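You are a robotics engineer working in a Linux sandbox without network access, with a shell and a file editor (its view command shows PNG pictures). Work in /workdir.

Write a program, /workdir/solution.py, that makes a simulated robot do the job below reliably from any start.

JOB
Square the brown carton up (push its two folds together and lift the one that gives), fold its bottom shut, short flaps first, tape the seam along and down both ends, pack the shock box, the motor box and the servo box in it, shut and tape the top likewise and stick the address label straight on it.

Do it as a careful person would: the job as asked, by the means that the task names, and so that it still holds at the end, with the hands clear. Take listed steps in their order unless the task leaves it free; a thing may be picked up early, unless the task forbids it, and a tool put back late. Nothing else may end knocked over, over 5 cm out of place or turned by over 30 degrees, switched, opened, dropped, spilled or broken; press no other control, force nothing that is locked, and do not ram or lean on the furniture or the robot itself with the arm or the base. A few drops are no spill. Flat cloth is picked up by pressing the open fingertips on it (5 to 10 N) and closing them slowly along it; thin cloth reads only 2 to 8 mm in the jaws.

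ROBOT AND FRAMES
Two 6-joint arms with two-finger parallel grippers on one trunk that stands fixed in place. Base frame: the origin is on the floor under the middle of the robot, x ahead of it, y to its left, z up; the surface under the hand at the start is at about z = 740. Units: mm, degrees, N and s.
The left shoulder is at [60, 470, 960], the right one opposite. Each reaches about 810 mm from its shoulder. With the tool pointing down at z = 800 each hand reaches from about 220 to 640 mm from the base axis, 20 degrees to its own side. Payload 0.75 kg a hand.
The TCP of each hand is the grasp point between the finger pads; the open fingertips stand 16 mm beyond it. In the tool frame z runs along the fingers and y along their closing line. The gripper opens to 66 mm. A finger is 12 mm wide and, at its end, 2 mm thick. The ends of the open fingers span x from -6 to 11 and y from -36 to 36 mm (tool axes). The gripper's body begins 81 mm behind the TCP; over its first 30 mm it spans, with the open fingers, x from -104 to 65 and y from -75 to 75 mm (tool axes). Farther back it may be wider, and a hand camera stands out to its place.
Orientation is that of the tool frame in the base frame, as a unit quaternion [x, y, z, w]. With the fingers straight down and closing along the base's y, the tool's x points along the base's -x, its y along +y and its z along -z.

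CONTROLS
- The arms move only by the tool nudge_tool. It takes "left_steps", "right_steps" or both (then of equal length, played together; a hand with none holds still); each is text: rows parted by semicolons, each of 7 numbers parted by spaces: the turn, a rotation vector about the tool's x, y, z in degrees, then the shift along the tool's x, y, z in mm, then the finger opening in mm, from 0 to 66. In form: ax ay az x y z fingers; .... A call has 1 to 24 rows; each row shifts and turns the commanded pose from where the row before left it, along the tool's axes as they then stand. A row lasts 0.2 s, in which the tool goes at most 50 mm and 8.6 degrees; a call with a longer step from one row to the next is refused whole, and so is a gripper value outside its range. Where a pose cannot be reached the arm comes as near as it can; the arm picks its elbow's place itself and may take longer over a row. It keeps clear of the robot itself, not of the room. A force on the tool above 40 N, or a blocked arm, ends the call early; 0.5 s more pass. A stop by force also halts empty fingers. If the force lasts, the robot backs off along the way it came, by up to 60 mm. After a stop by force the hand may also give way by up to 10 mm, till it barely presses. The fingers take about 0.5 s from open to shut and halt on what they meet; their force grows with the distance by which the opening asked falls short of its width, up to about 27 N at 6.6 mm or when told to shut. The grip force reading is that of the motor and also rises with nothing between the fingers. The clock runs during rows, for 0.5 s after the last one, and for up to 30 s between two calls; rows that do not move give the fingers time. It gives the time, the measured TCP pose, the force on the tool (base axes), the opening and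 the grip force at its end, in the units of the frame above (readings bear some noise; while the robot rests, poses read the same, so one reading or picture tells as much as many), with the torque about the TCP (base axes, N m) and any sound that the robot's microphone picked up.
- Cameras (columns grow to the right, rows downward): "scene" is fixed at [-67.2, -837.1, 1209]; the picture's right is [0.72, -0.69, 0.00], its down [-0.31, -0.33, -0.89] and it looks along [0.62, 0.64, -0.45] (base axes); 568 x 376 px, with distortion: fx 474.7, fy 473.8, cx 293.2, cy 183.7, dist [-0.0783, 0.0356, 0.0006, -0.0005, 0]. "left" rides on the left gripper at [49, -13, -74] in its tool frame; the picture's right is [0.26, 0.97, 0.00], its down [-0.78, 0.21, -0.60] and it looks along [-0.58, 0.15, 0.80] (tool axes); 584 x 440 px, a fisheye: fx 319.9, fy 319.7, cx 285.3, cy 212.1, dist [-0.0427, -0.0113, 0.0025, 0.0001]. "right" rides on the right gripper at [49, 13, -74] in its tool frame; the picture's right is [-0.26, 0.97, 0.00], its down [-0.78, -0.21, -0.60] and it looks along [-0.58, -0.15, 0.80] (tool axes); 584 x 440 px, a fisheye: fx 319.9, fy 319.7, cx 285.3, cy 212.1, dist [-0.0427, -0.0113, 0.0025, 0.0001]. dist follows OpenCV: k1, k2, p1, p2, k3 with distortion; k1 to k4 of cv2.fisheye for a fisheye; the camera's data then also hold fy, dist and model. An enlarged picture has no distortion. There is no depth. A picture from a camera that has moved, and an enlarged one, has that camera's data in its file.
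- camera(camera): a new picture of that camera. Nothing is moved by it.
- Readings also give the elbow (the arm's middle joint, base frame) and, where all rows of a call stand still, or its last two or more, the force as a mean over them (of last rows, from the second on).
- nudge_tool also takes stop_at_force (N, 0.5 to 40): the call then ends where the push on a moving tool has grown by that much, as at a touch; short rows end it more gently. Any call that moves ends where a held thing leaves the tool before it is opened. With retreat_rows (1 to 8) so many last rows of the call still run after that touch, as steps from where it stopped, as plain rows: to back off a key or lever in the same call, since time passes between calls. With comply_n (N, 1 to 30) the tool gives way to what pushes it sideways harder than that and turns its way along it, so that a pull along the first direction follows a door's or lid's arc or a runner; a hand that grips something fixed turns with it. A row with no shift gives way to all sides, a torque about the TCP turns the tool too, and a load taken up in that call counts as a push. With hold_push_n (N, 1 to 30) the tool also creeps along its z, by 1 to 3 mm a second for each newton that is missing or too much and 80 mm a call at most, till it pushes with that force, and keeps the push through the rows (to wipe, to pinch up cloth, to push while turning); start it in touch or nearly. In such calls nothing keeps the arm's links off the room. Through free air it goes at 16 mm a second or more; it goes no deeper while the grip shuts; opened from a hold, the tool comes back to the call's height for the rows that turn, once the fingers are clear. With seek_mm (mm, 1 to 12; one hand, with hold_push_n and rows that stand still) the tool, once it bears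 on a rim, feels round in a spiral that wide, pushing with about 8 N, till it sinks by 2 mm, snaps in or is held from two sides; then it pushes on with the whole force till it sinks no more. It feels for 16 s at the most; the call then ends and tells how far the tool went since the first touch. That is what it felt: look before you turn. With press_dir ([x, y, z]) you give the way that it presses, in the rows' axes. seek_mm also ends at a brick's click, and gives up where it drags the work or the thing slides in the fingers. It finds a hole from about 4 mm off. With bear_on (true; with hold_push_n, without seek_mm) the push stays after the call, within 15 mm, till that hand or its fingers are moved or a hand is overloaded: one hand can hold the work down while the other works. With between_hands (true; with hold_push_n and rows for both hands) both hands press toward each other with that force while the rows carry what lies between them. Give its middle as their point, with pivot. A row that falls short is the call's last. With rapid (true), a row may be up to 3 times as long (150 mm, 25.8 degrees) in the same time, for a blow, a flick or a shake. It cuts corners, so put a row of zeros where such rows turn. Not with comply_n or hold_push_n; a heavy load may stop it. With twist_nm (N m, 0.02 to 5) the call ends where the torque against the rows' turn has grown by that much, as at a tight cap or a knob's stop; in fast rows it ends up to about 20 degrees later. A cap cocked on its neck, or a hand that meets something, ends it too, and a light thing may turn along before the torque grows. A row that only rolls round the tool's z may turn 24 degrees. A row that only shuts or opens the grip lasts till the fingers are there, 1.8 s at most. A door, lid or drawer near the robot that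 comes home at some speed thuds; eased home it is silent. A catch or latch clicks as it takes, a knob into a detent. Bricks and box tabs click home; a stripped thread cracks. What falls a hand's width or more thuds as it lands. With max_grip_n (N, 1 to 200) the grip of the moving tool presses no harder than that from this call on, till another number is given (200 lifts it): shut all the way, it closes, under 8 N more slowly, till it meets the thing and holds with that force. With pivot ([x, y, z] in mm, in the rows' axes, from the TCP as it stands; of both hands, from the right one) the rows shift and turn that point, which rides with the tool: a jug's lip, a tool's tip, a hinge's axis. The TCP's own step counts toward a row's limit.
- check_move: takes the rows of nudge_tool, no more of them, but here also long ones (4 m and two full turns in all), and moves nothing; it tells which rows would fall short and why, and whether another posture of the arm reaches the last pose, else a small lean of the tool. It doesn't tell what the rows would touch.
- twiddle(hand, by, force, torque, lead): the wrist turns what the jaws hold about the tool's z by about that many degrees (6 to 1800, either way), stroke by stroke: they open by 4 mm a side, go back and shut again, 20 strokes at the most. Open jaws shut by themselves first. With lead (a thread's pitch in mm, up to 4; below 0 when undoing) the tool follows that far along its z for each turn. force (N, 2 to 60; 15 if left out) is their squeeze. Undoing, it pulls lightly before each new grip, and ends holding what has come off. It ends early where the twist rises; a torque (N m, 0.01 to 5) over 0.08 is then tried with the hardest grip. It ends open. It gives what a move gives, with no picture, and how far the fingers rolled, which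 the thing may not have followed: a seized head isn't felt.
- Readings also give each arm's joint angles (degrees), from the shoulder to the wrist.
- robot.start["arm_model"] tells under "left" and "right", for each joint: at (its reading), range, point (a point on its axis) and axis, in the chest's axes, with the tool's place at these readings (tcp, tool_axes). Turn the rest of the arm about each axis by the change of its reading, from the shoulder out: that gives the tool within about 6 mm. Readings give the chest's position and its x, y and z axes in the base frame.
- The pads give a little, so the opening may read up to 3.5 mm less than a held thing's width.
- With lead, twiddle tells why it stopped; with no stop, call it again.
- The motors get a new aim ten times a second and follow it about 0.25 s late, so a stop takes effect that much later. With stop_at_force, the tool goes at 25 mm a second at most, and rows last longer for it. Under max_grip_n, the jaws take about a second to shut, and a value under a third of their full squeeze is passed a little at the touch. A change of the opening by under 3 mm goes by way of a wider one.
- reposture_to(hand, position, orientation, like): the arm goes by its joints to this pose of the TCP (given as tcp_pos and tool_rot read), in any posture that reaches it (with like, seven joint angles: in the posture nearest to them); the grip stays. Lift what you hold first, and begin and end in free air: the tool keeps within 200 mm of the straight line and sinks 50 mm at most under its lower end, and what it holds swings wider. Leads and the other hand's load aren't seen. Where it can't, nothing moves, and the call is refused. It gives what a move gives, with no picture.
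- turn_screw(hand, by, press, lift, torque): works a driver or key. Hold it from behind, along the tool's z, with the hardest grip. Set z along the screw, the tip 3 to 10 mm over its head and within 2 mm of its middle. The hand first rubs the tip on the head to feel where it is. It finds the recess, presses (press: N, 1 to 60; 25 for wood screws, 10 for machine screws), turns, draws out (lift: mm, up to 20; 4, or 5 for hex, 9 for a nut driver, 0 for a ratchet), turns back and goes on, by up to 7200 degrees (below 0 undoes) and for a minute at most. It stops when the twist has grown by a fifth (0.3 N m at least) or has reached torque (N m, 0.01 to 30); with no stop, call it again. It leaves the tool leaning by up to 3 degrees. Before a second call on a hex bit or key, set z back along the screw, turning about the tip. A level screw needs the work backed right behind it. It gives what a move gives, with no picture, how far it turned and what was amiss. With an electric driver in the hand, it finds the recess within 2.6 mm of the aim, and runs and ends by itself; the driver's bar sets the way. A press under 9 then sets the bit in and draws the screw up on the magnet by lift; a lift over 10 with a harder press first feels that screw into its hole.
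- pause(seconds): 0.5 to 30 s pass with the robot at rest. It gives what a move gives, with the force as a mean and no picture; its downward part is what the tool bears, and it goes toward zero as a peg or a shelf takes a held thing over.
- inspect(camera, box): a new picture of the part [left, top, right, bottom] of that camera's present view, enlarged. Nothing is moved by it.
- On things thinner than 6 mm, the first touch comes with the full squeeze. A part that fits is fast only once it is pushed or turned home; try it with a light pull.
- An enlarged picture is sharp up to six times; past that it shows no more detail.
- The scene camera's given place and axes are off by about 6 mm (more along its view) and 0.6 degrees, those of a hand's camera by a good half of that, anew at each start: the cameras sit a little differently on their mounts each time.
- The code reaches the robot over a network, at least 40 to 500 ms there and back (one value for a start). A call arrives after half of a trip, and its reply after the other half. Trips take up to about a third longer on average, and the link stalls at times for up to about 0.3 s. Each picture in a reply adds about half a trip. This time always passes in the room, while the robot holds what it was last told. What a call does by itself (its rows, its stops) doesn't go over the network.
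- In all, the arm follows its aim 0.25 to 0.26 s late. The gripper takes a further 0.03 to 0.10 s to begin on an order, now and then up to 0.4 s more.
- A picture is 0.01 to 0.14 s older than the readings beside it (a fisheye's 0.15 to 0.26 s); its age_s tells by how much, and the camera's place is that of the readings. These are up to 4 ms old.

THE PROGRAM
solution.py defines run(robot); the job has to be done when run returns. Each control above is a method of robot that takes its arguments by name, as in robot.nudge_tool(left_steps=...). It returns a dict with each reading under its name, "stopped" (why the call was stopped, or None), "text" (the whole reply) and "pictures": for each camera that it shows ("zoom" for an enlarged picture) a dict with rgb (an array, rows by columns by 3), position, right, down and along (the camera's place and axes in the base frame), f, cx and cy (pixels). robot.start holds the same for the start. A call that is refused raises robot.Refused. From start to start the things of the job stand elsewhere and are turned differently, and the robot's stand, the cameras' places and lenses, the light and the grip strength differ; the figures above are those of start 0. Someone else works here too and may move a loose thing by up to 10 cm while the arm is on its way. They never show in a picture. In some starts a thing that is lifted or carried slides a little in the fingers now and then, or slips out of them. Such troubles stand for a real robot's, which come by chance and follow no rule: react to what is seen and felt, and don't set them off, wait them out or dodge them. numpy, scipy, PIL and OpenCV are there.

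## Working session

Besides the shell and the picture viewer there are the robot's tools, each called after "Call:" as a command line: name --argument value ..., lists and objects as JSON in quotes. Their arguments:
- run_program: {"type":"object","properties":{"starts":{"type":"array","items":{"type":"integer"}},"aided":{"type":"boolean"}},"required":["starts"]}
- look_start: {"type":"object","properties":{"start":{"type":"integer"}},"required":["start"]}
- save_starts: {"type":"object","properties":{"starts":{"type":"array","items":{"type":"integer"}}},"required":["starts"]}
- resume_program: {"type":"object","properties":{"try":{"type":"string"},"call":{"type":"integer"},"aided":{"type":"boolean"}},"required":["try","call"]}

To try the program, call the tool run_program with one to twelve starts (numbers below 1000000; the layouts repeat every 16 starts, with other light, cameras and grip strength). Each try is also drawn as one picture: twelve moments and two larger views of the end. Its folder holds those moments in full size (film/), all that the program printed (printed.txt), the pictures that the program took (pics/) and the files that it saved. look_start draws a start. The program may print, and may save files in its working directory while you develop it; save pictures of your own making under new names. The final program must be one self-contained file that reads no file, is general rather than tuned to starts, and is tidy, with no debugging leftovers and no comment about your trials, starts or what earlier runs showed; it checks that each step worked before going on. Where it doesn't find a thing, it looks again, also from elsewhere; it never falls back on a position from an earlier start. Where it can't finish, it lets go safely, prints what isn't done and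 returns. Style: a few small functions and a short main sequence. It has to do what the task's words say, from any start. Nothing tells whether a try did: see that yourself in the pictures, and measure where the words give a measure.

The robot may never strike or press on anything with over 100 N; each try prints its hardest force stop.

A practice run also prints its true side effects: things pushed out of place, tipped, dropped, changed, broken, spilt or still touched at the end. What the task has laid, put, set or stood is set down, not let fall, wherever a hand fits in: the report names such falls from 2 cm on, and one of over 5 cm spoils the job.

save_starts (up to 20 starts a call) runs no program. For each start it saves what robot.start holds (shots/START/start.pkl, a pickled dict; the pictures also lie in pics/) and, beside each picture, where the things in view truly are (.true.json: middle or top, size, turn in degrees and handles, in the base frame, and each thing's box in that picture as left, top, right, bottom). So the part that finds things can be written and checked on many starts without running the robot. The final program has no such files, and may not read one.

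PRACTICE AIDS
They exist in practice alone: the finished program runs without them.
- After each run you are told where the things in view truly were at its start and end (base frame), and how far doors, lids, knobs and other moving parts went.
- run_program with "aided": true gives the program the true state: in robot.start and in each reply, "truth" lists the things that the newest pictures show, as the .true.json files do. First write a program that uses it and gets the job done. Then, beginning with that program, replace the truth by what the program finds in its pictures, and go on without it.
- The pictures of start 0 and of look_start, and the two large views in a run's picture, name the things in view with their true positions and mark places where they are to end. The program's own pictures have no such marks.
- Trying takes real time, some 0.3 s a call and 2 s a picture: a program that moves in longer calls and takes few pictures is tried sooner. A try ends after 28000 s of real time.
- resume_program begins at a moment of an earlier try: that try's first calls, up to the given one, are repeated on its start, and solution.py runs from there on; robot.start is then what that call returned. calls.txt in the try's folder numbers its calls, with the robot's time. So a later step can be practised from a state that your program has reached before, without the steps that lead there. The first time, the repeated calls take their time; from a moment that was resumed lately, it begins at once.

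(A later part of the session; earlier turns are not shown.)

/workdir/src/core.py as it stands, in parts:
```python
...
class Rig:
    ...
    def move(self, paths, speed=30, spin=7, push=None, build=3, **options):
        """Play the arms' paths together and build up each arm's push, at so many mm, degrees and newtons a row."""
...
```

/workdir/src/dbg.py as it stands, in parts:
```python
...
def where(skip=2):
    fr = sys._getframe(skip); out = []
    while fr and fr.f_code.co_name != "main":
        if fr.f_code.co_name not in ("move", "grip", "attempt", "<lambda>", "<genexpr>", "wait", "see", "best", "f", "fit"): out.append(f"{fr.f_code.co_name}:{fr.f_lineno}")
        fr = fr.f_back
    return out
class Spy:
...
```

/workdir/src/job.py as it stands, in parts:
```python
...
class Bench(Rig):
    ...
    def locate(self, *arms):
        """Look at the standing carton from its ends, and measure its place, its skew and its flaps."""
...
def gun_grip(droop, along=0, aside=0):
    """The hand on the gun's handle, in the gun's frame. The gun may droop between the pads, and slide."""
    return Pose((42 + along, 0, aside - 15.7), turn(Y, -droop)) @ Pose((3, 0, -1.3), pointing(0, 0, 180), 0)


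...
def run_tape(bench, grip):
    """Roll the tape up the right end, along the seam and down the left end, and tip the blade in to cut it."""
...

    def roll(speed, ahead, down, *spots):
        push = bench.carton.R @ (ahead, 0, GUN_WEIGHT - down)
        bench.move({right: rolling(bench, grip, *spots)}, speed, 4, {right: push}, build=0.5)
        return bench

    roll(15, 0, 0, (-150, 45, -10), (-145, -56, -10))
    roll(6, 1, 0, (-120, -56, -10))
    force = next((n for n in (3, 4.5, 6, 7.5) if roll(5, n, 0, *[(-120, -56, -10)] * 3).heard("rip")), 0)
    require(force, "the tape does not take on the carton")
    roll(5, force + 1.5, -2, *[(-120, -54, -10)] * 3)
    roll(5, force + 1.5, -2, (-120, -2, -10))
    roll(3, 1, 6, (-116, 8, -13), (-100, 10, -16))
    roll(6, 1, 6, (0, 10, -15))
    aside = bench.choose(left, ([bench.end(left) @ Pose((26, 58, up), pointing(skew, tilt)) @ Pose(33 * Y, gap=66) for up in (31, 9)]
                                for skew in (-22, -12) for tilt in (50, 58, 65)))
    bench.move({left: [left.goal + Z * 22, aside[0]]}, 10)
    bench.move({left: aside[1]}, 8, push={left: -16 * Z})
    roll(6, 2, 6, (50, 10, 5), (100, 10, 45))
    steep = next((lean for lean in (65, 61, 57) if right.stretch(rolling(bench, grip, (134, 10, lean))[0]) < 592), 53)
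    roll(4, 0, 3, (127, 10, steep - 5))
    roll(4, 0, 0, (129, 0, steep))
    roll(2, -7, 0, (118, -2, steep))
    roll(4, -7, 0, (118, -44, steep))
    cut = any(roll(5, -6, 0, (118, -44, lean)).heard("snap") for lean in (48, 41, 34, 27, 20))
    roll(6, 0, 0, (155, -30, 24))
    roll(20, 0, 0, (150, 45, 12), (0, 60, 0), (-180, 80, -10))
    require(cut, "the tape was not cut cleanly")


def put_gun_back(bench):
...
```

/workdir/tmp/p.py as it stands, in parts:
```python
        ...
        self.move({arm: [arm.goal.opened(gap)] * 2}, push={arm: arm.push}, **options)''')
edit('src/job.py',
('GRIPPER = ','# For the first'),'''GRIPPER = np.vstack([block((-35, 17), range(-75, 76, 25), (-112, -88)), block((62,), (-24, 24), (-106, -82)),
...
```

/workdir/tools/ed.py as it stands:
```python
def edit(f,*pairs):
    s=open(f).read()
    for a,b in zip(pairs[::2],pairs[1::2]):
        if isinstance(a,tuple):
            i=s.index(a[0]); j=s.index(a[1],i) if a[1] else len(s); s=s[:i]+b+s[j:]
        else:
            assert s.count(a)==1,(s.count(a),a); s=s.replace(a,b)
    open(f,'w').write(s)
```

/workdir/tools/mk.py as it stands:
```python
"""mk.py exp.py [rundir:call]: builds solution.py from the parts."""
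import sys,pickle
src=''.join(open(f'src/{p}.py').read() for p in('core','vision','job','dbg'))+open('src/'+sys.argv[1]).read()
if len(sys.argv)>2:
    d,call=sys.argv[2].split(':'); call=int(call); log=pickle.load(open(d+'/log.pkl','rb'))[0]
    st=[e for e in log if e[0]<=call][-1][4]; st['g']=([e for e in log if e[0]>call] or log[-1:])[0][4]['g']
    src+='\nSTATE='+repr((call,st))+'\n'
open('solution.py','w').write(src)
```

View /workdir/tmp/m.jpg

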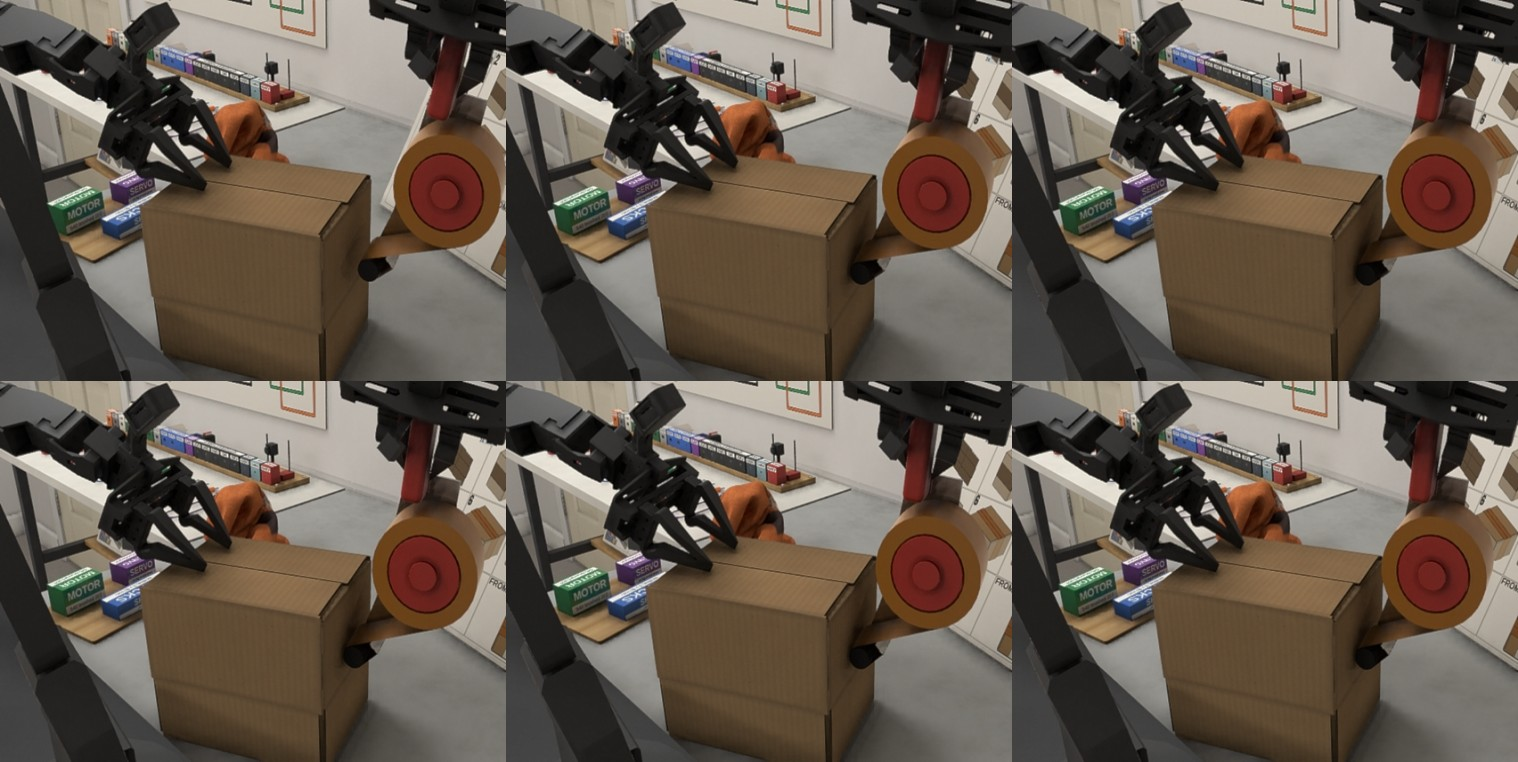

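```bash
cd /workdir && for r in 036 037 038 047 049; do echo == $r; grep -v "^ *$" runs/${r}_start6/printed.txt | cut -c1-150 | head -34; done | cut -c1-150 | head -120; grep -n "gun_at\|def tape\|roll(" src/e1_047.py src/e1_048.py src/e1_038.py src/e1_037.py| cut -c1-220 | head -40
```

```text
== 036
116   T: label[585 154 815]y-96.0t0 carton[ 319 -251  866]y-78.0t90 bbf=90 bw=93 fbf=89 ftf=1 in[ 394 -236  911] lbf=91 ltf=-1 lw=87 rbf=95 rw=87 moto
   gun gam 43 twist -2 roller in B [-324.5  -54.9  -57.6] []
117 main r [444 -473 1017] e[0.2 -0.2 -0.2] r[0 0 0] F[5 -1 -3] g21.5
118 main r [465 -500 1031] e[-0.7 1.4 -1. ] r[1 1 0] F[6 -3 -5] g21.5
119   T: gun[ 449 -495  983]y105.0t89
   gun gam 42 twist -1 roller in B [-156.5    1.3  -38.4] []
120 main r [462 -485 1032] e[0.2 1.5 -0.3] r[1 1 -1] F[5 -3 -4] g21.5
121   T: gun[ 447 -480  984]y103.0t89
   gun gam 43 twist -1 roller in B [-140.7   -1.7  -38. ] []
122   T: gun[ 446 -480  983]y103.0t89
123 main r [456 -462 1031] e[0.6 -7.8 -1. ] r[-1 0 -1] F[6 -6 -2] g21.5
124 main r [455 -457 1030] e[-0.7 -2.2 -1.5] r[0 0 0] F[5 -8 -2] g22.2 heard: rip
125   T: gun[ 440 -455  982]y102.0t90
   gun gam 42 twist 2 roller in B [-123.2    1.5  -47.9] []
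126 main r [452 -445 1075] e[-1.8 1.7 -2.2] r[1 1 0] F[3 -4 -8] g22.4 heard: rip
127   T: gun[ 438 -447 1025]y99.0t90
   gun gam 44 twist 5 roller in B [-124.8   -0.9  -12.2] []
128   T: gun[ 438 -447 1026]y99.0t90
129 main r [448 -427 1095] e[-1.5 2.1 -4. ] r[1 1 0] F[2 -5 -5] g22.4
130 main r [439 -391 1099] e[-0.1 -11.2 -12.7] r[-4 1 1] F[2 -6 -6] g22.3
131   T: in[ 394 -235  911] gun[ 429 -409 1052]y68.0t91
   gun gam 45 twist 5 roller in B [-123.2    1.9   -6.7] []
132   T: gun[ 429 -409 1052]y67.0t91
133 main r [424 -311 1099] e[2.5 -14.3 -13.1] r[-6 0 2] F[-3 -11 -6] g27.6
134   T: carton[ 300 -206  866]y-89.0t90 ftf=0 in[ 377 -205  911] gun[ 412 -346 1057]y-119.0t77
   gun gam 35 twist 15 roller in B [-91.1  29.2  -8.5] []
== 037
122   T: label[585 154 815]y-96.0t0 carton[ 319 -251  866]y-78.0t90 bbf=90 btf=0 bw=93 fbf=89 ftf=1 in[ 394 -236  911] lbf=91 ltf=-1 lw=87 rbf=95 moto
   gun gam 42 twist -1 roller in B [-141.3    0.7  -38.4] []
123 main r [454 -442 1052] e[0.3 2.7 -0.7] r[1 1 -1] F[4 -1 -3] g21.5
124 main r [449 -420 1053] e[2.9 -8.  0.8] r[-2 -1 0] F[6 -5 -3] g21.5
125 main r [448 -417 1053] e[1.6 -4.4 0.6] r[-1 0 0] F[6 -3 -2] g21.9 heard: rip
126   T: gun[ 436 -427 1005]y99.0t90
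   gun gam 42 twist 1 roller in B [-123.    -2.9  -45. ] []
127 main r [448 -415 1095] e[1.7 -3.2 2.5] r[0 0 -1] F[2 -3 -8] g22.2 heard: rip
128   T: gun[ 436 -426 1047]y94.0t91
   gun gam 43 twist 3 roller in B [-122.3   -5.1   -3.1] []
129 main r [446 -408 1125] e[-1.4 7.9 6.3] r[3 1 -2] F[-3 0 -8] g21.7
130   T: gun[ 433 -412 1075]y97.0t91
   gun gam 43 twist 0 roller in B [-90.4  -7.4  35.9] []
131 main r [445 -403 1116] e[-2.1 10.5 4.9] r[4 1 -1] F[0 1 -2] g21.7
132   T: gun[ 430 -403 1065]y100.0t90
   gun gam 43 twist 0 roller in B [-72.8  -3.3  32.3] []
133 main r [439 -392 1092] e[-4.9 7.8 -5.5] r[1 2 0] F[5 -2 1] g21.6 heard: rip
134   T: fbf=90 gun[ 424 -391 1042]y104.0t89
   gun gam 43 twist -1 roller in B [-58.1   3.7  12.6] []
136 main r [419 -311 1092] e[-6.9 5.6 -5.7] r[1 2 0] F[0 -1 1] g21.6 heard: rip, rip, rip
137   T: gun[ 404 -312 1042]y104.0t89
   gun gam 43 twist -0 roller in B [22.5  8.3 11.7] []
== 038
142   T: label[585 154 815]y-96.0t0 carton[ 319 -251  866]y-78.0t90 bbf=90 btf=0 bw=93 fbf=90 ftf=1 in[ 394 -236  911] lbf=91 ltf=-1 lw=87 rbf=95 moto
   gun gam 43 twist -0 roller in B [22.5  8.3 11.7] []
143 main l [379 -176 938] e[-3.3 1.1 -9.5] r[1 0 0] F[6 -9 -2] g46.0
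144 main l [318 -181 943] e[-3.1 -0.5 -6.2] r[0 0 -1] F[1 -10 -4] g0.0
145 main l [319 -181 926] e[-2. -0.5 6.7] r[-1 0 0] F[0 -2 15] g0.0
146 main r [398 -187 1117] e[-0.1 -3.7 -2.9] r[0 1 -1] F[-2 -4 -1] g22.0 heard: rip, rip, rip
147 main r [388 -141 1119] e[-0.5 -2.3 -4.5] r[0 1 0] F[-1 -6 -2] g22.0 heard: rip
148   T: rw=87 gun[ 380 -170 1078]y-83.0t90
   gun gam 43 twist -2 roller in B [97.6  1.5 12.3] []
149 main r [369 -53 1109] e[-0.7 -0.3 -3.7] r[0 1 0] F[-2 -9 -7] g22.0
150 main r [363 -26 1080] e[-0.9 -0.6 -3.3] r[0 1 0] F[-2 -9 -7] g22.0
151   T: gun[ 358  -70 1053]y-79.0t90
   gun gam 43 twist -2 roller in B [135.8   1.6 -11.9] []
154 main r [357 -16 1045] e[-5.5 2.7 13.6] r[-2 -1 2] F[-2 1 8] g21.7 heard: snap, rip, snap
155   T: carton[ 318 -252  866]y-78.0t90 in[ 393 -236  911] gun[ 354  -64 1026]y-77.0t90
   gun gam 42 twist -2 roller in B [118.4   3.5 -31.1] []
156   T: gun[ 353  -64 1026]y-77.0t90
157 main r [370 -47 1041] e[1.2 -1.8 -6. ] r[-1 1 -1] F[3 12 -4] g21.9
158   T: carton[ 317 -252  866]y-78.0t90 ftf=2 in[ 392 -236  911] gun[ 363  -89 1013]y-83.0t89
   gun gam 41 twist -3 roller in B [123.6   5.5 -53.5] []
160 main r [373 -72 1056] e[-1.4 0.3 -0.3] r[-1 0 0] F[1 12 1] g21.9
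161   T: gun[ 366 -109 1022]y-83.0t89
   gun gam 41 twist -3 roller in B [129.4   6.  -46.5] []
162   T: in[ 392 -237  911]
163 main r [378 -100 1066] e[-2.9 1.6 5. ] r[0 0 0] F[1 11 2] g21.9
164   T: lbf=90 gun[ 370 -129 1026]y-83.0t89
   gun gam 41 twist -2 roller in B [136.4   4.2 -40.6] []
166 main r [380 -99 1063] e[-0.2 3.3 13.8] r[2 -1 0] F[-1 7 10] g22.2
167   T: gun[ 372 -126 1022]y-83.0t90
   gun gam 40 twist -3 roller in B [143.8   0.3 -43.7] []
168 main r [372 -68 1054] e[-0.7 -0.5 -2.2] r[0 0 -1] F[-2 -6 -6] g22.1
169   T: gun[ 363  -97 1014]y-91.0t88
   gun gam 40 twist -3 roller in B [170.7   7.4 -51.5] []
== 047
365   T: label[585 154 815]y-96.0t0 carton[ 451 -205  792]y-78.0t90 bbf=90 btf=42 bw=93 in[ 376 -221  748] lbf=90 ltf=88 lw=87 rbf=90 rtf=92 rw=87 gun
ease right 8
370   T: fbf=90 ftf=-64 leaflet[ 819 -148  873]y-83.0t0 feeder[611 151 777]y-96.0t0 board[370 177 743]y-77.0t0
372   T: ftf=-65
374   T: carton[ 452 -205  792]y-78.0t90 ftf=-4
378   T: carton[ 445 -184  792]y-63.0t90 ftf=72 ltf=89
384   T: btf=65 bw=92 lw=88 rw=88
387 main l [362 -168 850] e[2.5 7.8 -2.7] r[2 -1 0] F[0 0 19] g60.0
388   T: btf=89 ftf=90 ltf=90
391   T: btf=90
402   T: bw=93 lw=87 rw=87 gun[ 469 -443 1039]y-171.0t54
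   gun gam 9 twist -0 roller in B [-163.2  106.5   92.2]
404   T: gun[ 488 -414 1023]y111.0t92
   gun gam 10 twist -1 roller in B [-138.9  -10.3   50.3]
411   T: gun[ 477 -389  935]y103.0t93
   gun gam 11 twist 1 roller in B [-120.   -14.9  -42.9]
413   T: gun[ 471 -372 1008]y107.0t94
   gun gam 11 twist -0 roller in B [-84.5 -18.3  41.9]
416 main r [473 -361 1015] e[-0.2  2.7 -12. ] r[0 2 0] F[6 -2 -3] g21.7 heard: rip
417   T: gun[ 459 -365  970]y118.0t90
   gun gam 11 twist -1 roller in B [-65.9  -4.    9. ]
419 main r [429 -278 1021] e[-1.3  1.9 -13.4] r[-1 2 0] F[5 2 -3] g21.7 heard: rip, rip, rip
420   T: gun[ 417 -286  978]y117.0t90
   gun gam 11 twist -1 roller in B [14.2 -1.8  9.2]
425 main r [425 -273 1023] e[56.8 -115.7 -27.6] r[19 12 0] F[0 0 -2] g21.7 right hand out of reach, approached as far as the arm can: row 3 (row 3: jo
FAILED a hand cannot reach its place
== 049
403   T: label[585 154 815]y-96.0t0 carton[ 445 -184  792]y-63.0t90 btf=90 bw=93 fbf=90 ftf=90 ltf=90 lw=87 rtf=92 rw=87 feeder[611 151 777]y-96.0t0 g
407   T: gun[ 488 -423 1012]y127.0t88
   gun gam 9 twist -1 roller in B [-145.7    2.6   42.2]
411   T: leaflet[ 819 -148  873]y-83.0t0 gun[ 488 -420  914]y120.0t89
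   gun gam 9 twist -1 roller in B [-143.6   -3.6  -56.4]
touch -135
413   T: gun[ 481 -407  911]y120.0t89
   gun gam 9 twist -1 roller in B [-128.3   -1.8  -58.9]
```

```bash
cd /workdir && python3 - <<'E'
import sys; sys.path.insert(0,'tools')
from ed import edit
edit('src/job.py',('    force = next((n for n in (3, 4.5','    roll(3, 1, 6, (-116'),'''    roll(5, 5, 0, *[(-120, -56, -10)] * 8)
    for up in range(-50, 0, 7):
        roll(3, 5, -1, (-120, up, -10))
''','''    roll(4, -7, 0, (118, -44, steep))
''','''    for up in (-12, -22, -32, -44):
        roll(4, -7, 0, (118, up, steep))
''')
E
cat > src/e2.py <<'E'
def main(g):
    g.robot.zoomed=("square_up","roll","turn_over","spread_flaps","pack","stick_label","press")
    run_tape(g,gun_grip(49.2,10.6,-1.3)); put_gun_back(g)
    g.move({g.left: [g.left.goal, g.left.goal + (-5, 12, 30), g.left.goal + (-30, 70, 100)]}, 15); g.locate()
E
python3 tools/mk.py e2.py runs/057_start0:149
```

```text
(no output)
```

Call:
resume_program --try "057_start0" --call 149 --aided true

```text
start 0: the program ran to its end; ended at 433 s after 65 calls; force stops 0; side effects: parcel back bottom is still touched; parcel front bottom is still touched; tape gun is still touched; picture: runs/058_start0/film.png
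truly, at the start (base frame, mm): brown carton middle [462.0, -292.0, 742.0], turned -91.0 degrees; shock box middle [380.0, 93.0, 758.0], turned -168.0 degrees; brown carton inside top [417.0, -292.0, 818.0], turned -91.0 degrees; motor box middle [304.0, 158.0, 767.0], turned -168.0 degrees; servo box middle [418.0, 183.0, 762.0], turned -168.0 degrees; address label middle [492.0, -67.0, 815.0], turned -84.0 degrees; spares board middle [361.0, 132.0, 743.0], turned -168.0 degrees; brown carton left bottom flap middle [377.0, -261.0, 748.0], turned to 0.0 degrees (shut 90.0, open 0.0); brown carton front bottom flap middle [373.0, -291.0, 742.0], turned to 0.0 degrees (shut 90.0, open 0.0); brown carton left wall middle [462.0, -262.0, 748.0], turned to 2.0 degrees (shut 90.0, open 0.0); brown carton back bottom flap middle [371.0, -441.0, 751.0], turned to 0.0 degrees (shut 90.0, open 0.0); label feeder middle [518.0, -64.0, 777.0], turned -84.0 degrees; brown carton back wall middle [459.0, -442.0, 751.0], turned to 178.0 degrees (shut 90.0, open 0.0); brown carton right bottom flap middle [374.0, -471.0, 744.0], turned to -0.0 degrees (shut 90.0, open 0.0); brown carton left top flap middle [547.0, -264.0, 748.0], turned to 0.0 degrees (shut 90.0, open 0.0); brown carton right wall middle [459.0, -473.0, 744.0], turned to 2.0 degrees (shut 90.0, open 0.0)
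truly, at the end (base frame, mm): brown carton middle [283.0, -122.0, 866.0], turned -101.0 degrees; shock box middle [380.0, 93.0, 758.0], turned -168.0 degrees; brown carton inside top [358.0, -137.0, 911.0], turned -101.0 degrees; motor box middle [304.0, 158.0, 767.0], turned -168.0 degrees; servo box middle [418.0, 183.0, 762.0], turned -168.0 degrees; address label middle [506.0, -74.0, 815.0], turned -89.0 degrees; brown carton back bottom flap middle [399.0, -148.0, 934.0], turned to 64.2 degrees (shut 90.0, open 0.0); brown carton right bottom flap middle [346.0, -206.0, 913.0], turned to 90.9 degrees (shut 90.0, open 0.0); brown carton back wall middle [433.0, -154.0, 866.0], turned to 91.4 degrees (shut 90.0, open 0.0); brown carton front bottom flap middle [320.0, -129.0, 921.0], turned to 84.7 degrees (shut 90.0, open 0.0); red tape gun middle [455.0, -498.0, 1113.0], turned 136.0 degrees; brown carton left bottom flap middle [370.0, -71.0, 910.0], turned to 94.2 degrees (shut 90.0, open 0.0); brown carton right wall middle [338.0, -243.0, 866.0], turned to 88.6 degrees (shut 90.0, open 0.0); brown carton left wall middle [378.0, -33.0, 866.0], turned to 88.6 degrees (shut 90.0, open 0.0); brown carton back top flap middle [432.0, -154.0, 778.0], turned to 1.3 degrees (shut 90.0, open 0.0); brown carton right top flap middle [337.0, -243.0, 781.0], turned to 0.0 degrees (shut 90.0, open 0.0)
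truly, parts that move: brown carton left bottom flap turns from 90 (shut) to 0 (open) degrees: 0 at the start, 0 to 157 on the way, 94.2 at the end; brown carton front bottom flap turns from 90 (shut) to 0 (open) degrees: 0 at the start, -2.8 to 90.4 on the way, 84.7 at the end; brown carton left wall turns from 90 (shut) to 0 (open) degrees: 2 at the start, 2 to 135 on the way, 88.6 at the end; brown carton back bottom flap turns from 90 (shut) to 0 (open) degrees: 0 at the start, -52.4 to 90.3 on the way, 64.2 at the end; brown carton back wall turns from 90 (shut) to 0 (open) degrees: 178 at the start, 45 to 178 on the way, 91.4 at the end; brown carton right bottom flap turns from 90 (shut) to 0 (open) degrees: -0 at the start, -0 to 151.1 on the way, 90.9 at the end; brown carton left top flap turns from 90 (shut) to 0 (open) degrees: 0 at the start, 0 to 0.6 on the way, 0.5 at the end; brown carton right wall turns from 90 (shut) to 0 (open) degrees: 2 at the start, 2 to 135 on the way, 88.6 at the end
```

```bash
cd /workdir; python3 tools/v.py 58 t | cut -c1-170 | grep -v heard; python3 tools/gun.py 58 | sed 's/|.*push/ push/'
```

```text
runs/058_start0 FAILED the tape was not cut cleanly
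213 FAIL require:19 run_tape:996 ('the tape was not cut cleanly',)
152 want [-145    0  -56] roller [-139   -5  -58] lean -11 steer 1 camber -1 hand y -21  push [0. 4.] g21.8 
153 want [-145    0  -56] roller [-139   -5  -58] lean -11 steer 1 camber -1 hand y -21  push [0. 4.] g21.8 
155 want [-120    0  -56] roller [-124   -1  -63] lean -10 steer 1 camber -1 hand y -21  push [1. 4.] g21.8 
157 want [-120    0  -56] roller [-125   -2  -66] lean -7 steer -2 camber -0 hand y -18  push [5. 4.] g21.9 
159 want [-120    0  -50] roller [-125   -1  -65] lean -6 steer -1 camber 0 hand y -18  push [5. 5.] g22.7 
161 want [-120    0  -43] roller [-124    1  -55] lean -6 steer 2 camber -0 hand y -18  push [5. 5.] g22.7 
163 want [-120    0  -36] roller [-123   -1  -48] lean -7 steer -1 camber -0 hand y -18  push [5. 5.] g22.8 rip
165 want [-120    0  -29] roller [-123    0  -41] lean -7 steer -0 camber 0 hand y -18  push [5. 5.] g22.8 
167 want [-120    0  -22] roller [-124   -2  -35] lean -6 steer -1 camber 0 hand y -18  push [5. 5.] g22.8 rip
169 want [-120    0  -15] roller [-125    0  -28] lean -6 steer 1 camber -0 hand y -18  push [5. 5.] g22.8 
171 want [-120    0   -8] roller [-125    0  -21] lean -6 steer 1 camber -0 hand y -19  push [5. 5.] g22.8 
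173 want [-120    0   -1] roller [-124   -2  -14] lean -6 steer -1 camber 0 hand y -19  push [5. 5.] g22.8 rip
175 want [-100    0   10] roller [-124    4  -11] lean -9 steer 0 camber 0 hand y -19  push [ 1. -2.] g22.8 
177 want [ 0  0 10] roller [-128   32  -17] lean 7 steer 22 camber 10 hand y -32  push [ 1. -2.] g22.8 
181 want [58  0  4] roller [-133   44   -3] lean 22 steer 33 camber 13 hand y -66  push [ 2. -2.] g21.9 
183 want [100   0  10] roller [-72 110 -10] lean 39 steer 29 camber 14 hand y 9  push [ 2. -2.] g22.7 snap
185 want [127   0  10] roller [-61 112  -8] lean 53 steer 27 camber 11 hand y 104  push [0. 1.] g21.7 
187 want [129   0   0] roller [-65 110 -10] lean 60 steer 26 camber 11 hand y 136  push [0. 4.] g21.8 
189 want [118   0  -2] roller [-88 106  -9] lean 64 steer 19 camber 11 hand y 142  push [-7.  4.] g21.8 
191 want [118   0 -12] roller [-91 108 -13] lean 64 steer 19 camber 12 hand y 119  push [-7.  4.] g22.4 
193 want [118   0 -22] roller [-90 108 -24] lean 64 steer 19 camber 12 hand y 119  push [-7.  4.] g22.4 
195 want [118   0 -32] roller [-91 109 -32] lean 64 steer 18 camber 12 hand y 118  push [-7.  4.] g22.4 
197 want [118   0 -44] roller [-90 111 -44] lean 64 steer 18 camber 12 hand y 118  push [-7.  4.] g22.4 
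199 want [118   0 -44] roller [-92 118 -42] lean 50 steer 20 camber 17 hand y 119  push [-6.  4.] g22.4 
201 want [118   0 -44] roller [-93 121 -40] lean 45 steer 21 camber 19 hand y 100  push [-6.  4.] g22.4 
203 want [118   0 -44] roller [-92 124 -38] lean 39 steer 21 camber 21 hand y 89  push [-6.  4.] g22.4 
205 want [118   0 -44] roller [-94 129 -34] lean 34 steer 22 camber 23 hand y 76  push [-6.  4.] g22.4 
207 want [118   0 -44] roller [-95 131 -31] lean 30 steer 23 camber 25 hand y 63  push [-6.  4.] g22.4 
209 want [155   0 -30] roller [-32 126 -38] lean 23 steer 34 camber 13 hand y 51  push [0. 4.] g22.4 
211 want [-147    0   76] roller [-252  -77   69] lean -7 steer 39 camber 4 hand y 92  push [0. 4.] g22.0 
213 want [-180    0   80] roller [-278  -99   72] lean -9 steer 39 camber 4 hand y -158  push [0. 4.] g22.0 
214 want [-180    0   80] roller [-279 -100   71] lean -9 steer 39 camber 4 hand y -183  push [0. 4.] g22.0 
```

```bash
cd /workdir && python3 - <<'E'
import sys; sys.path.insert(0,'tools')
from ed import edit
edit('src/job.py',('    roll(5, 5, 0, *[(-120, -56','    roll(6, 1, 6, (0, 10'),'''    roll(5, 5, 0, *[(-120, -56, -10)] * 8)
    roll(4, 5, -1, (-120, 4, -10))
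    roll(2, 3, -1, (-120, 16, -10))
    roll(2, 0, 0, (-116, 26, -12))
    roll(4, 0, 0, (-104, 24, -15))
    roll(4, 0, 6, (-104, 10, -16), *[(-104, 10, -16)] * 5)
    roll(4, 1, 6, (-75, 10, -16))
''')
E
python3 tools/mk.py e2.py runs/057_start0:149
```

```text
(no output)
```

Call:
resume_program --try "057_start0" --call 149 --aided true

```text
start 0: the program ran to its end; ended at 452 s after 61 calls; force stops 0; side effects: none; picture: runs/059_start0/film.png
truly, at the start (base frame, mm): brown carton middle [462.0, -292.0, 742.0], turned -91.0 degrees; shock box middle [380.0, 93.0, 758.0], turned -168.0 degrees; brown carton inside top [417.0, -292.0, 818.0], turned -91.0 degrees; motor box middle [304.0, 158.0, 767.0], turned -168.0 degrees; servo box middle [418.0, 183.0, 762.0], turned -168.0 degrees; address label middle [492.0, -67.0, 815.0], turned -84.0 degrees; spares board middle [361.0, 132.0, 743.0], turned -168.0 degrees; brown carton left bottom flap middle [377.0, -261.0, 748.0], turned to 0.0 degrees (shut 90.0, open 0.0); brown carton front bottom flap middle [373.0, -291.0, 742.0], turned to 0.0 degrees (shut 90.0, open 0.0); brown carton left wall middle [462.0, -262.0, 748.0], turned to 2.0 degrees (shut 90.0, open 0.0); brown carton back bottom flap middle [371.0, -441.0, 751.0], turned to 0.0 degrees (shut 90.0, open 0.0); label feeder middle [518.0, -64.0, 777.0], turned -84.0 degrees; brown carton back wall middle [459.0, -442.0, 751.0], turned to 178.0 degrees (shut 90.0, open 0.0); brown carton right bottom flap middle [374.0, -471.0, 744.0], turned to -0.0 degrees (shut 90.0, open 0.0); brown carton left top flap middle [547.0, -264.0, 748.0], turned to 0.0 degrees (shut 90.0, open 0.0); brown carton right wall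 middle [459.0, -473.0, 744.0], turned to 2.0 degrees (shut 90.0, open 0.0)
truly, at the end (base frame, mm): brown carton middle [282.0, -308.0, 866.0], turned -63.0 degrees; shock box middle [380.0, 93.0, 758.0], turned -168.0 degrees; brown carton inside top [351.0, -273.0, 911.0], turned -63.0 degrees; motor box middle [304.0, 158.0, 767.0], turned -168.0 degrees; servo box middle [418.0, 183.0, 762.0], turned -168.0 degrees; brown carton left bottom flap middle [320.0, -215.0, 910.0], turned to 94.2 degrees (shut 90.0, open 0.0); brown carton left wall middle [304.0, -181.0, 866.0], turned to 87.4 degrees (shut 90.0, open 0.0); brown carton back bottom flap middle [388.0, -261.0, 917.0], turned to 90.3 degrees (shut 90.0, open 0.0); red tape gun middle [404.0, -647.0, 769.0], turned 1.0 degrees; brown carton back wall middle [422.0, -244.0, 866.0], turned to 92.6 degrees (shut 90.0, open 0.0); brown carton front bottom flap middle [316.0, -291.0, 917.0], turned to 90.3 degrees (shut 90.0, open 0.0); brown carton left top flap middle [304.0, -181.0, 782.0], turned to 0.5 degrees (shut 90.0, open 0.0); brown carton right bottom flap middle [385.0, -336.0, 913.0], turned to 91.0 degrees (shut 90.0, open 0.0); label feeder middle [518.0, -64.0, 777.0], turned -84.0 degrees; brown carton back top flap middle [422.0, -244.0, 778.0], turned to -0.3 degrees (shut 90.0, open 0.0); brown carton right wall middle [401.0, -371.0, 866.0], turned to 87.4 degrees (shut 90.0, open 0.0)
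truly, parts that move: brown carton left bottom flap turns from 90 (shut) to 0 (open) degrees: 0 at the start, 0 to 94.3 on the way, 94.2 at the end; brown carton front bottom flap turns from 90 (shut) to 0 (open) degrees: 0 at the start, 0 to 90.4 on the way, 90.3 at the end; brown carton left wall turns from 90 (shut) to 0 (open) degrees: 2 at the start, 2 to 87.5 on the way, 87.4 at the end; brown carton back bottom flap turns from 90 (shut) to 0 (open) degrees: 0 at the start, 0 to 90.4 on the way, 90.3 at the end; brown carton back wall turns from 90 (shut) to 0 (open) degrees: 178 at the start, 92.6 to 178 on the way, 92.6 at the end; brown carton right bottom flap turns from 90 (shut) to 0 (open) degrees: -0 at the start, -0 to 91.1 on the way, 91 at the end; brown carton left top flap turns from 90 (shut) to 0 (open) degrees: 0 at the start, 0 to 0.5 on the way, 0.5 at the end; brown carton right wall turns from 90 (shut) to 0 (open) degrees: 2 at the start, 2 to 87.4 on the way, 87.4 at the end
```

```bash
cd /workdir; python3 tools/v.py 59 t | cut -c1-170 | grep -v heard; python3 tools/gun.py 59 | sed 's/|.*push/ push/'
```

```text
runs/059_start0 solution.py", line 1206, in run
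    try: main(g)
         ~~~~^^^
  File "solution.py", line 1214, in main
    g.move({g.left: [g.left.goal, g.left.goal + (-5, 12, 30), g.left.goal + (-30, 70, 100)]}, 15); g.locate()
    ~~~~~~^^^^^^^^^^^^^^^^^^^^^^^^^^^^^^^^^^^^^^^^^^^^^^^^^^^^^^^^^^^^^^^^^^^^^^^^^^^^^^^^^^^^^^^
  File "solution.py", line 268, in move
    self.read(self.robot.nudge_tool(**{arm.name + "_steps": ";".join(rows[arm]) for arm in paths}, **options))
              ~~~~~~~~~~~~~~~~~~~~~^^^^^^^^^^^^^^^^^^^^^^^^^^^^^^^^^^^^^^^^^^^^^^^^^^^^^^^^^^^^^^^^^^^^^^^^^^
  File "solution.py", line 1180, in f
    if g and k == "nudge_tool" and "DRY" not in globals() and (r["stopped"] or not w[0].startswith("travel") and any(x.split(":")[0] in s.zoomed for x in w[:1])):
                                                                                   ~^^^
IndexError: list index out of range
152 want [-145    0  -56] roller [-139   -5  -58] lean -11 steer 1 camber -1 hand y -21  push [0. 4.] g21.9 
153 want [-145    0  -56] roller [-139   -5  -58] lean -11 steer 1 camber -1 hand y -21  push [0. 4.] g21.9 
155 want [-120    0  -56] roller [-125   -3  -63] lean -9 steer -0 camber -1 hand y -21  push [1. 4.] g21.9 
157 want [-120    0  -56] roller [-124   -2  -67] lean -7 steer -1 camber -0 hand y -18  push [5. 4.] g21.9 
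159 want [-120    0    4] roller [-125   -1   -9] lean -6 steer -0 camber -0 hand y -18  push [5. 5.] g22.2 rip, rip
161 want [-120    0   16] roller [-118   -5    7] lean -7 steer -3 camber 0 hand y -19  push [3. 5.] g22.8 
163 want [-116    0   26] roller [-113   -3   18] lean -12 steer -2 camber -0 hand y -19  push [0. 4.] g22.5 
165 want [-104    0   24] roller [-100   -4   17] lean -15 steer -2 camber -0 hand y -18  push [0. 4.] g21.8 
167 want [-104    0   10] roller [-92  -5  12] lean -20 steer -0 camber -1 hand y -18  push [ 0. -2.] g21.8 rip
169 want [-75   0  10] roller [-60  -4  12] lean -20 steer -2 camber -0 hand y -20  push [ 1. -2.] g21.9 rip
171 want [ 0  0 10] roller [14 -2 11] lean -19 steer -2 camber -0 hand y -17  push [ 1. -2.] g22.2 rip, rip
175 want [58  0  4] roller [71 -1 11] lean 9 steer -0 camber 0 hand y -16  push [ 2. -2.] g22.2 rip, rip, rip
177 want [100   0  10] roller [92  6 11] lean 49 steer -1 camber 0 hand y -17  push [ 2. -2.] g21.7 rip
179 want [127   0  10] roller [128   4   1] lean 58 steer -1 camber -0 hand y -11  push [0. 1.] g22.8 
181 want [129   0   0] roller [124   5  -2] lean 65 steer -0 camber 1 hand y -12  push [0. 4.] g21.8 
183 want [118   0  -2] roller [118   8 -18] lean 60 steer -2 camber 1 hand y -12  push [-7.  4.] g21.8 rip
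185 want [118   0 -12] roller [118   8 -25] lean 60 steer -2 camber 1 hand y -15  push [-7.  4.] g23.1 rip
187 want [118   0 -22] roller [119   8 -36] lean 60 steer -2 camber 1 hand y -15  push [-7.  4.] g23.1 
189 want [118   0 -32] roller [119   7 -47] lean 60 steer -3 camber 1 hand y -15  push [-7.  4.] g23.1 rip
191 want [118   0 -44] roller [118   8 -58] lean 60 steer -3 camber 1 hand y -15  push [-7.  4.] g23.1 
193 want [118   0 -44] roller [118   8 -58] lean 43 steer -3 camber 2 hand y -15  push [-6.  4.] g23.1 
195 want [118   0 -44] roller [121   8 -58] lean 36 steer -3 camber 2 hand y -17  push [-6.  4.] g23.0 snap
197 want [155   0 -30] roller [173   0 -41] lean 18 steer 2 camber -0 hand y -16  push [0. 4.] g23.0 
199 want [-147    0   76] roller [-140   -1   70] lean -10 steer 1 camber -1 hand y -14  push [0. 4.] g23.0 
201 want [-180    0   80] roller [-172    0   74] lean -12 steer 2 camber -1 hand y -17  push [0. 4.] g22.0 
```

```bash
cd /workdir && sed -i 's/    return out$/    return out or ["main:0"]/' src/dbg.py && grep -n 'main:0' src/dbg.py | head -3; ls runs/059_start0 runs/059_start0/film; python3 tools/v.py 59 z 183 215 4
```

```text
24:    return out or ["main:0"]
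runs/059_start0:
calls.txt
film
film.png
log.pkl
pics
printed.txt
solution.py

runs/059_start0/film:
00_351s.png
01_355s.png
02_355s.png
03_375s.png
04_375s.png
05_394s.png
06_394s.png
07_415s.png
08_415s.png
09_438s.png
10_438s.png
11_452s.png
11 pictures
```

View /workdir/tmp/m.jpg

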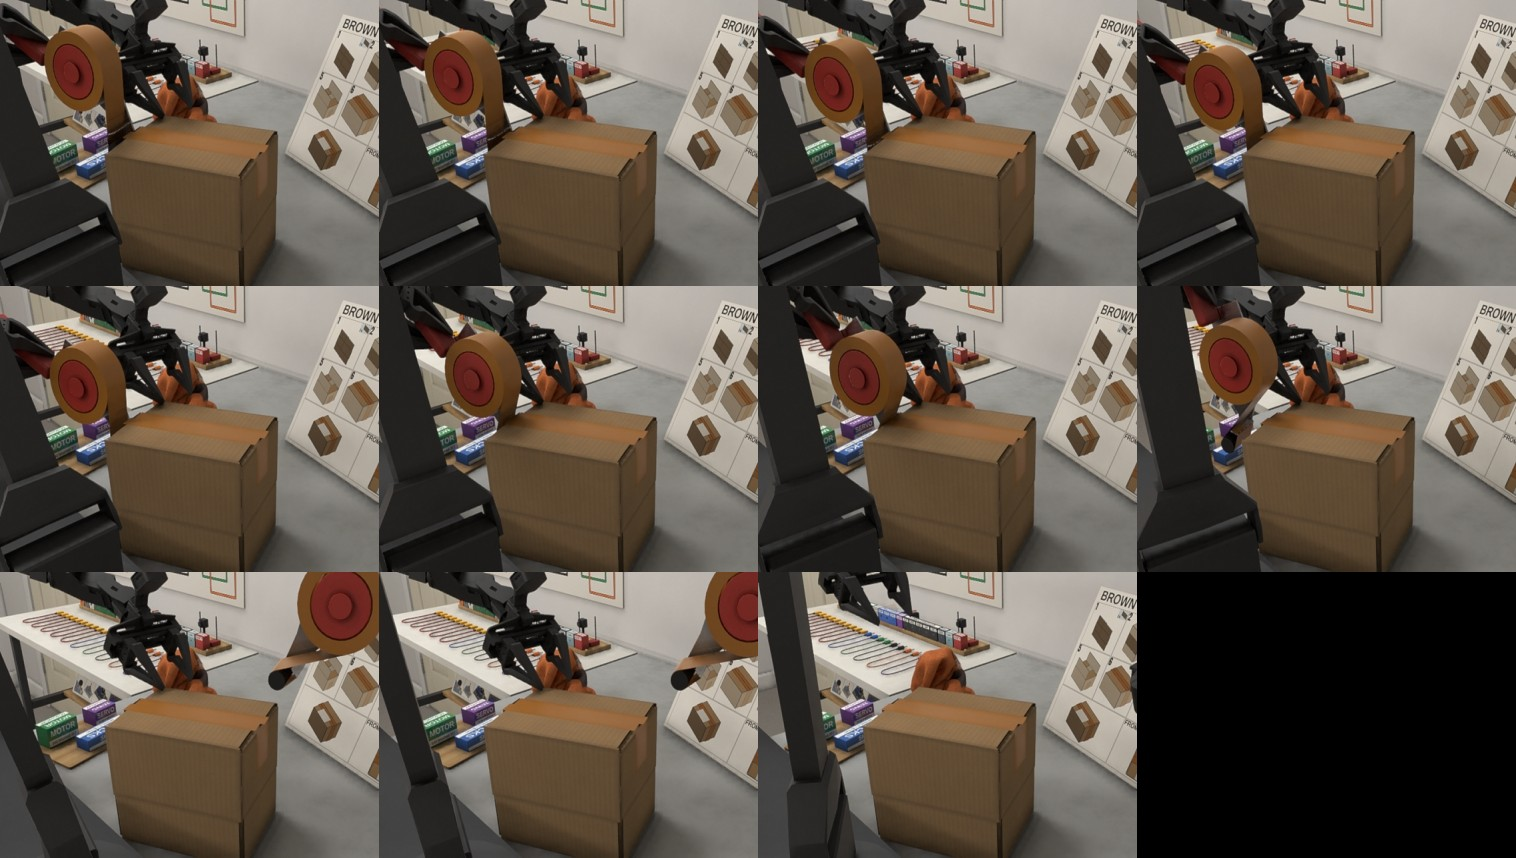

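```bash
cd /workdir && f=$(ls runs/059_start0/pics/*zoom.png | tail -1); python3 -c "
import cv2,sys
i=cv2.imread('$f'); print(i.shape); h,w=i.shape[:2]
cv2.imwrite('tmp/m.jpg',cv2.resize(i[int(h*.35):,int(w*.2):int(w*.85)],None,fx=1.6,fy=1.6))"
```

```text
(377, 568, 3)
```

View /workdir/tmp/m.jpg

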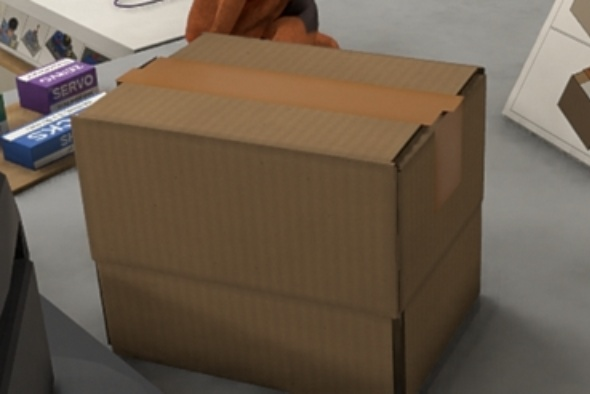

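```bash
cd /workdir && for s in 0 2 6; do ONLY="pinch_upper_flap:75[1-7]" python3 tools/v.py 57:$s m | sed 's/L\[.*R\[/R[/'; ONLY="^square_up" python3 tools/v.py 57:$s m | tail -9;  ONLY="locate|FAIL" python3 tools/v.py 57:$s t 0 140 | cut -c1-150; done
```

```text
50 104s pinch_upper_:751 R[ 333 -394 780] e[ 2.9 3.4 -0.5] a1 g66.1 f[-2 -1 4]
51 107s pinch_upper_:752 R[ 333 -394 763] e[2.2 3.4 5.2] a1 g63.7 f[-17 -2 32]
52 109s pinch_upper_:754 R[ 355 -395 771] e[ 1.2 1.9 -1.6] a0 g65.8 f[-2 0 -1]
53 111s pinch_upper_:755 R[ 355 -395 771] e[ 1.6 2.3 -1.4] a1 g5.0 f[-3 0 1]
54 114s pinch_upper_:757 R[ 372 -395 809] e[-3.2 2.6 -2.7] a1 g2.9 f[-5 1 -3]
60 132s square_up:780 R[ 397 -214 1002] e[-0.9 -1.7 -2.6] a1 g2.5 f[-1 -3 0]
62 138s square_up:781 R[ 397 -245 868] e[-0.3 4.9 2. ] a1 g2.5 f[1 2 4]
64 140s square_up:781 R[ 398 -248 827] e[ 1.1 12.7 10.9] a3 g4.4 f[-2 2 9]
67 151s square_up:783 R[ 397 -273 985] e[-1.3 1. -2.5] a1 g2.4 f[ 2 4 -4]
69 156s square_up:788 R[ 369 -256 991] e[-2.3 -0.7 -0.8] a0 g2.4 f[-4 -3 -4]
71 159s square_up:789 R[ 435 -238 942] e[-3.2 1.5 -0.3] a0 g2.4 f[-6 -4 -2]
75 164s square_up:792 R[ 435 -238 930] e[ 4.2 -3.3 8.5] a1 g39.6 f[-1 0 -1]
77 167s square_up:793 R[ 461 -232 1000] e[-0.4 -1.5 -3. ] a0 g39.6 f[ 2 1 -2]
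runs/057_start0 FAILED the tape does not take on the carton
83 fit locate:680 square_up:795 [ 360.7 -267.2 106.3 7.2 -6.6 -1.8 -8.3 -23. ] q0.81 true [ 359. -255.] 106 @83
87 fit locate:680 fold_short_f:813 [ 360.4 -266.5 106.3 6.3 -6.2 -1.7 -8.2 -23.4] q0.81 true [ 359. -255.] 106 @87
105 fit locate:680 fold_short_f:844 [ 357.5 -261.9 104.1 -0.1 90. -4.9 90. -24.7] q0.67 true [ 358. -259.] 103 @105
115 fit locate:680 hold_long_fl:878 [ 366.8 -287.2 107.4 -1.1 90. 42.2 90. -24.8] q0.62 true [ 369. -284.] 107 @115
123 fit locate:680 hold_long_fl:880 [ 351.5 -275.5 117. 0.8 90. 47. 90. 59.1] q0.78 true [ 353. -272.] 117 @123
132 fit locate:680 hold_long_fl:889 [ 352.5 -271.1 117.7 1.4 90. 90. 90. 90. ] q0.89 true [ 351. -273.] 117 @132
49 99s pinch_upper_:751 R[ 330 -310 780] e[0.5 2.1 1.1] a0 g66.0 f[-1 -2 3]
50 101s pinch_upper_:752 R[ 330 -310 763] e[1.2 3.4 4.4] a1 g64.6 f[-11 -5 17]
51 103s pinch_upper_:754 R[ 352 -311 770] e[-1. 1.7 -0.4] a0 g66.1 f[-6 -2 1]
52 105s pinch_upper_:755 R[ 352 -311 770] e[-2. 3.5 -1. ] a1 g5.5 f[-6 -2 0]
53 108s pinch_upper_:757 R[ 368 -312 809] e[-4.2 1.7 -2.1] a1 g2.3 f[-5 -1 -3]
59 126s square_up:780 R[ 396 -131 1002] e[-0.9 -1.3 -2.1] a1 g2.7 f[-1 -4 1]
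61 131s square_up:781 R[ 395 -162 868] e[-0.4 4.3 2.7] a1 g2.7 f[0 2 4]
63 133s square_up:781 R[ 396 -165 827] e[ 0.3 9.2 12.7] a3 g4.3 f[0 2 7]
66 144s square_up:783 R[ 395 -190 985] e[-0.8 0.9 -1.3] a0 g2.5 f[ 2 5 -4]
68 149s square_up:788 R[ 384 -216 991] e[-0.6 -0.3 -0.1] a0 g2.5 f[-5 -4 -3]
70 152s square_up:789 R[ 450 -198 942] e[-1.6 0.2 -0.3] a0 g2.8 f[-7 -5 0]
75 156s square_up:792 R[ 450 -198 924] e[ 1.5 -1.4 0.1] a0 g39.7 f[0 0 2]
77 158s square_up:793 R[ 476 -191 994] e[-0.7 -1.2 0.1] a0 g39.7 f[7 4 2]
runs/057_start2 FAILED the tape does not take on the carton
83 fit locate:680 square_up:795 [ 377.4 -220.1 104.8 6.6 -5.7 -0.9 -7.6 -23.9] q0.80 true [ 370. -216.] 104 @83
87 fit locate:680 fold_short_f:813 [ 377.6 -221.5 104.7 7.9 -6.6 -0.7 -5.6 -24. ] q0.80 true [ 370. -216.] 104 @87
104 fit locate:680 fold_short_f:844 [ 373.8 -216.5 101.5 0.2 90. -3.9 90. -25.9] q0.65 true [ 369. -220.] 100 @104
114 fit locate:680 hold_long_fl:878 [ 381.1 -239.5 105.9 -0.5 90. 42.3 90. -25.7] q0.71 true [ 376. -244.] 105 @114
122 fit locate:680 hold_long_fl:880 [ 367.4 -231.5 116.8 1.4 90. 43.5 90. 56.1] q0.78 true [ 363. -232.] 115 @122
131 fit locate:680 hold_long_fl:889 [ 369.7 -234.3 117.9 2. 90. 90. 90. 93. ] q0.76 true [ 362. -245.] 117 @131
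49 112s pinch_upper_:751 R[ 331 -238 780] e[-0.7 1.7 -0.2] a0 g65.9 f[-1 -2 2]
50 115s pinch_upper_:752 R[ 331 -238 763] e[-0.7 3.3 6.1] a1 g64.3 f[-14 -9 26]
51 118s pinch_upper_:754 R[ 353 -240 772] e[-3. 2.5 -1.3] a1 g66.1 f[-6 -2 4]
52 120s pinch_upper_:755 R[ 353 -240 772] e[-4.7 2.8 -3.8] a1 g6.3 f[-9 -3 1]
53 123s pinch_upper_:757 R[ 370 -241 809] e[-3. 3.3 -2.3] a1 g2.7 f[-1 2 -6]
59 143s square_up:780 R[ 400 -60 1002] e[-1. -0.8 -3.7] a1 g2.4 f[-1 -6 0]
61 149s square_up:781 R[399 -92 868] e[-0.7 4. 2.1] a1 g2.4 f[0 2 3]
63 152s square_up:781 R[400 -94 827] e[ 2.3 6.8 15.2] a3 g3.5 f[-1 0 8]
66 163s square_up:783 R[ 399 -120 985] e[-0.2 0.4 -3.9] a1 g2.3 f[ 2 6 -4]
68 168s square_up:788 R[ 384 -198 991] e[-0.7 0.6 -0.1] a0 g2.3 f[-5 -5 -4]
70 172s square_up:789 R[ 450 -180 942] e[-1.6 -0.3 -0. ] a0 g2.3 f[-7 -4 -1]
74 177s square_up:792 R[ 450 -180 930] e[ 3.5 -1.5 6.1] a1 g40.2 f[3 2 1]
76 180s square_up:793 R[ 476 -173 1000] e[-0.9 0.8 -2.9] a0 g40.2 f[4 4 1]
runs/057_start6 FAILED the tape does not take on the carton
82 fit locate:680 square_up:795 [ 379.2 -204.2 105.4 9.7 -11.2 0.7 -4.3 -23.9] q0.78 true [ 378. -188.] 105 @82
86 fit locate:680 fold_short_f:813 [ 379.2 -204.1 105.4 10. -11.6 0.8 -4.3 -24. ] q0.79 true [ 378. -188.] 105 @86
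102 fit locate:680 fold_short_f:844 [ 380.2 -196.8 102.5 1.6 90. -3.4 90. -25. ] q0.73 true [ 381. -193.] 102 @102
112 fit locate:680 hold_long_fl:878 [ 388.4 -223.8 106.8 -1. 90. 41.2 90. -23.6] q0.68 true [ 389. -221.] 106 @112
120 fit locate:680 hold_long_fl:880 [ 372. -216.5 116.9 0.9 90. 43.1 90. 67.1] q0.84 true [ 373. -211.] 116 @120
129 fit locate:680 hold_long_fl:889 [ 369.8 -203.4 117.6 0.8 90. 90. 90. 91.5] q0.70 true [ 369. -210.] 117 @129
```

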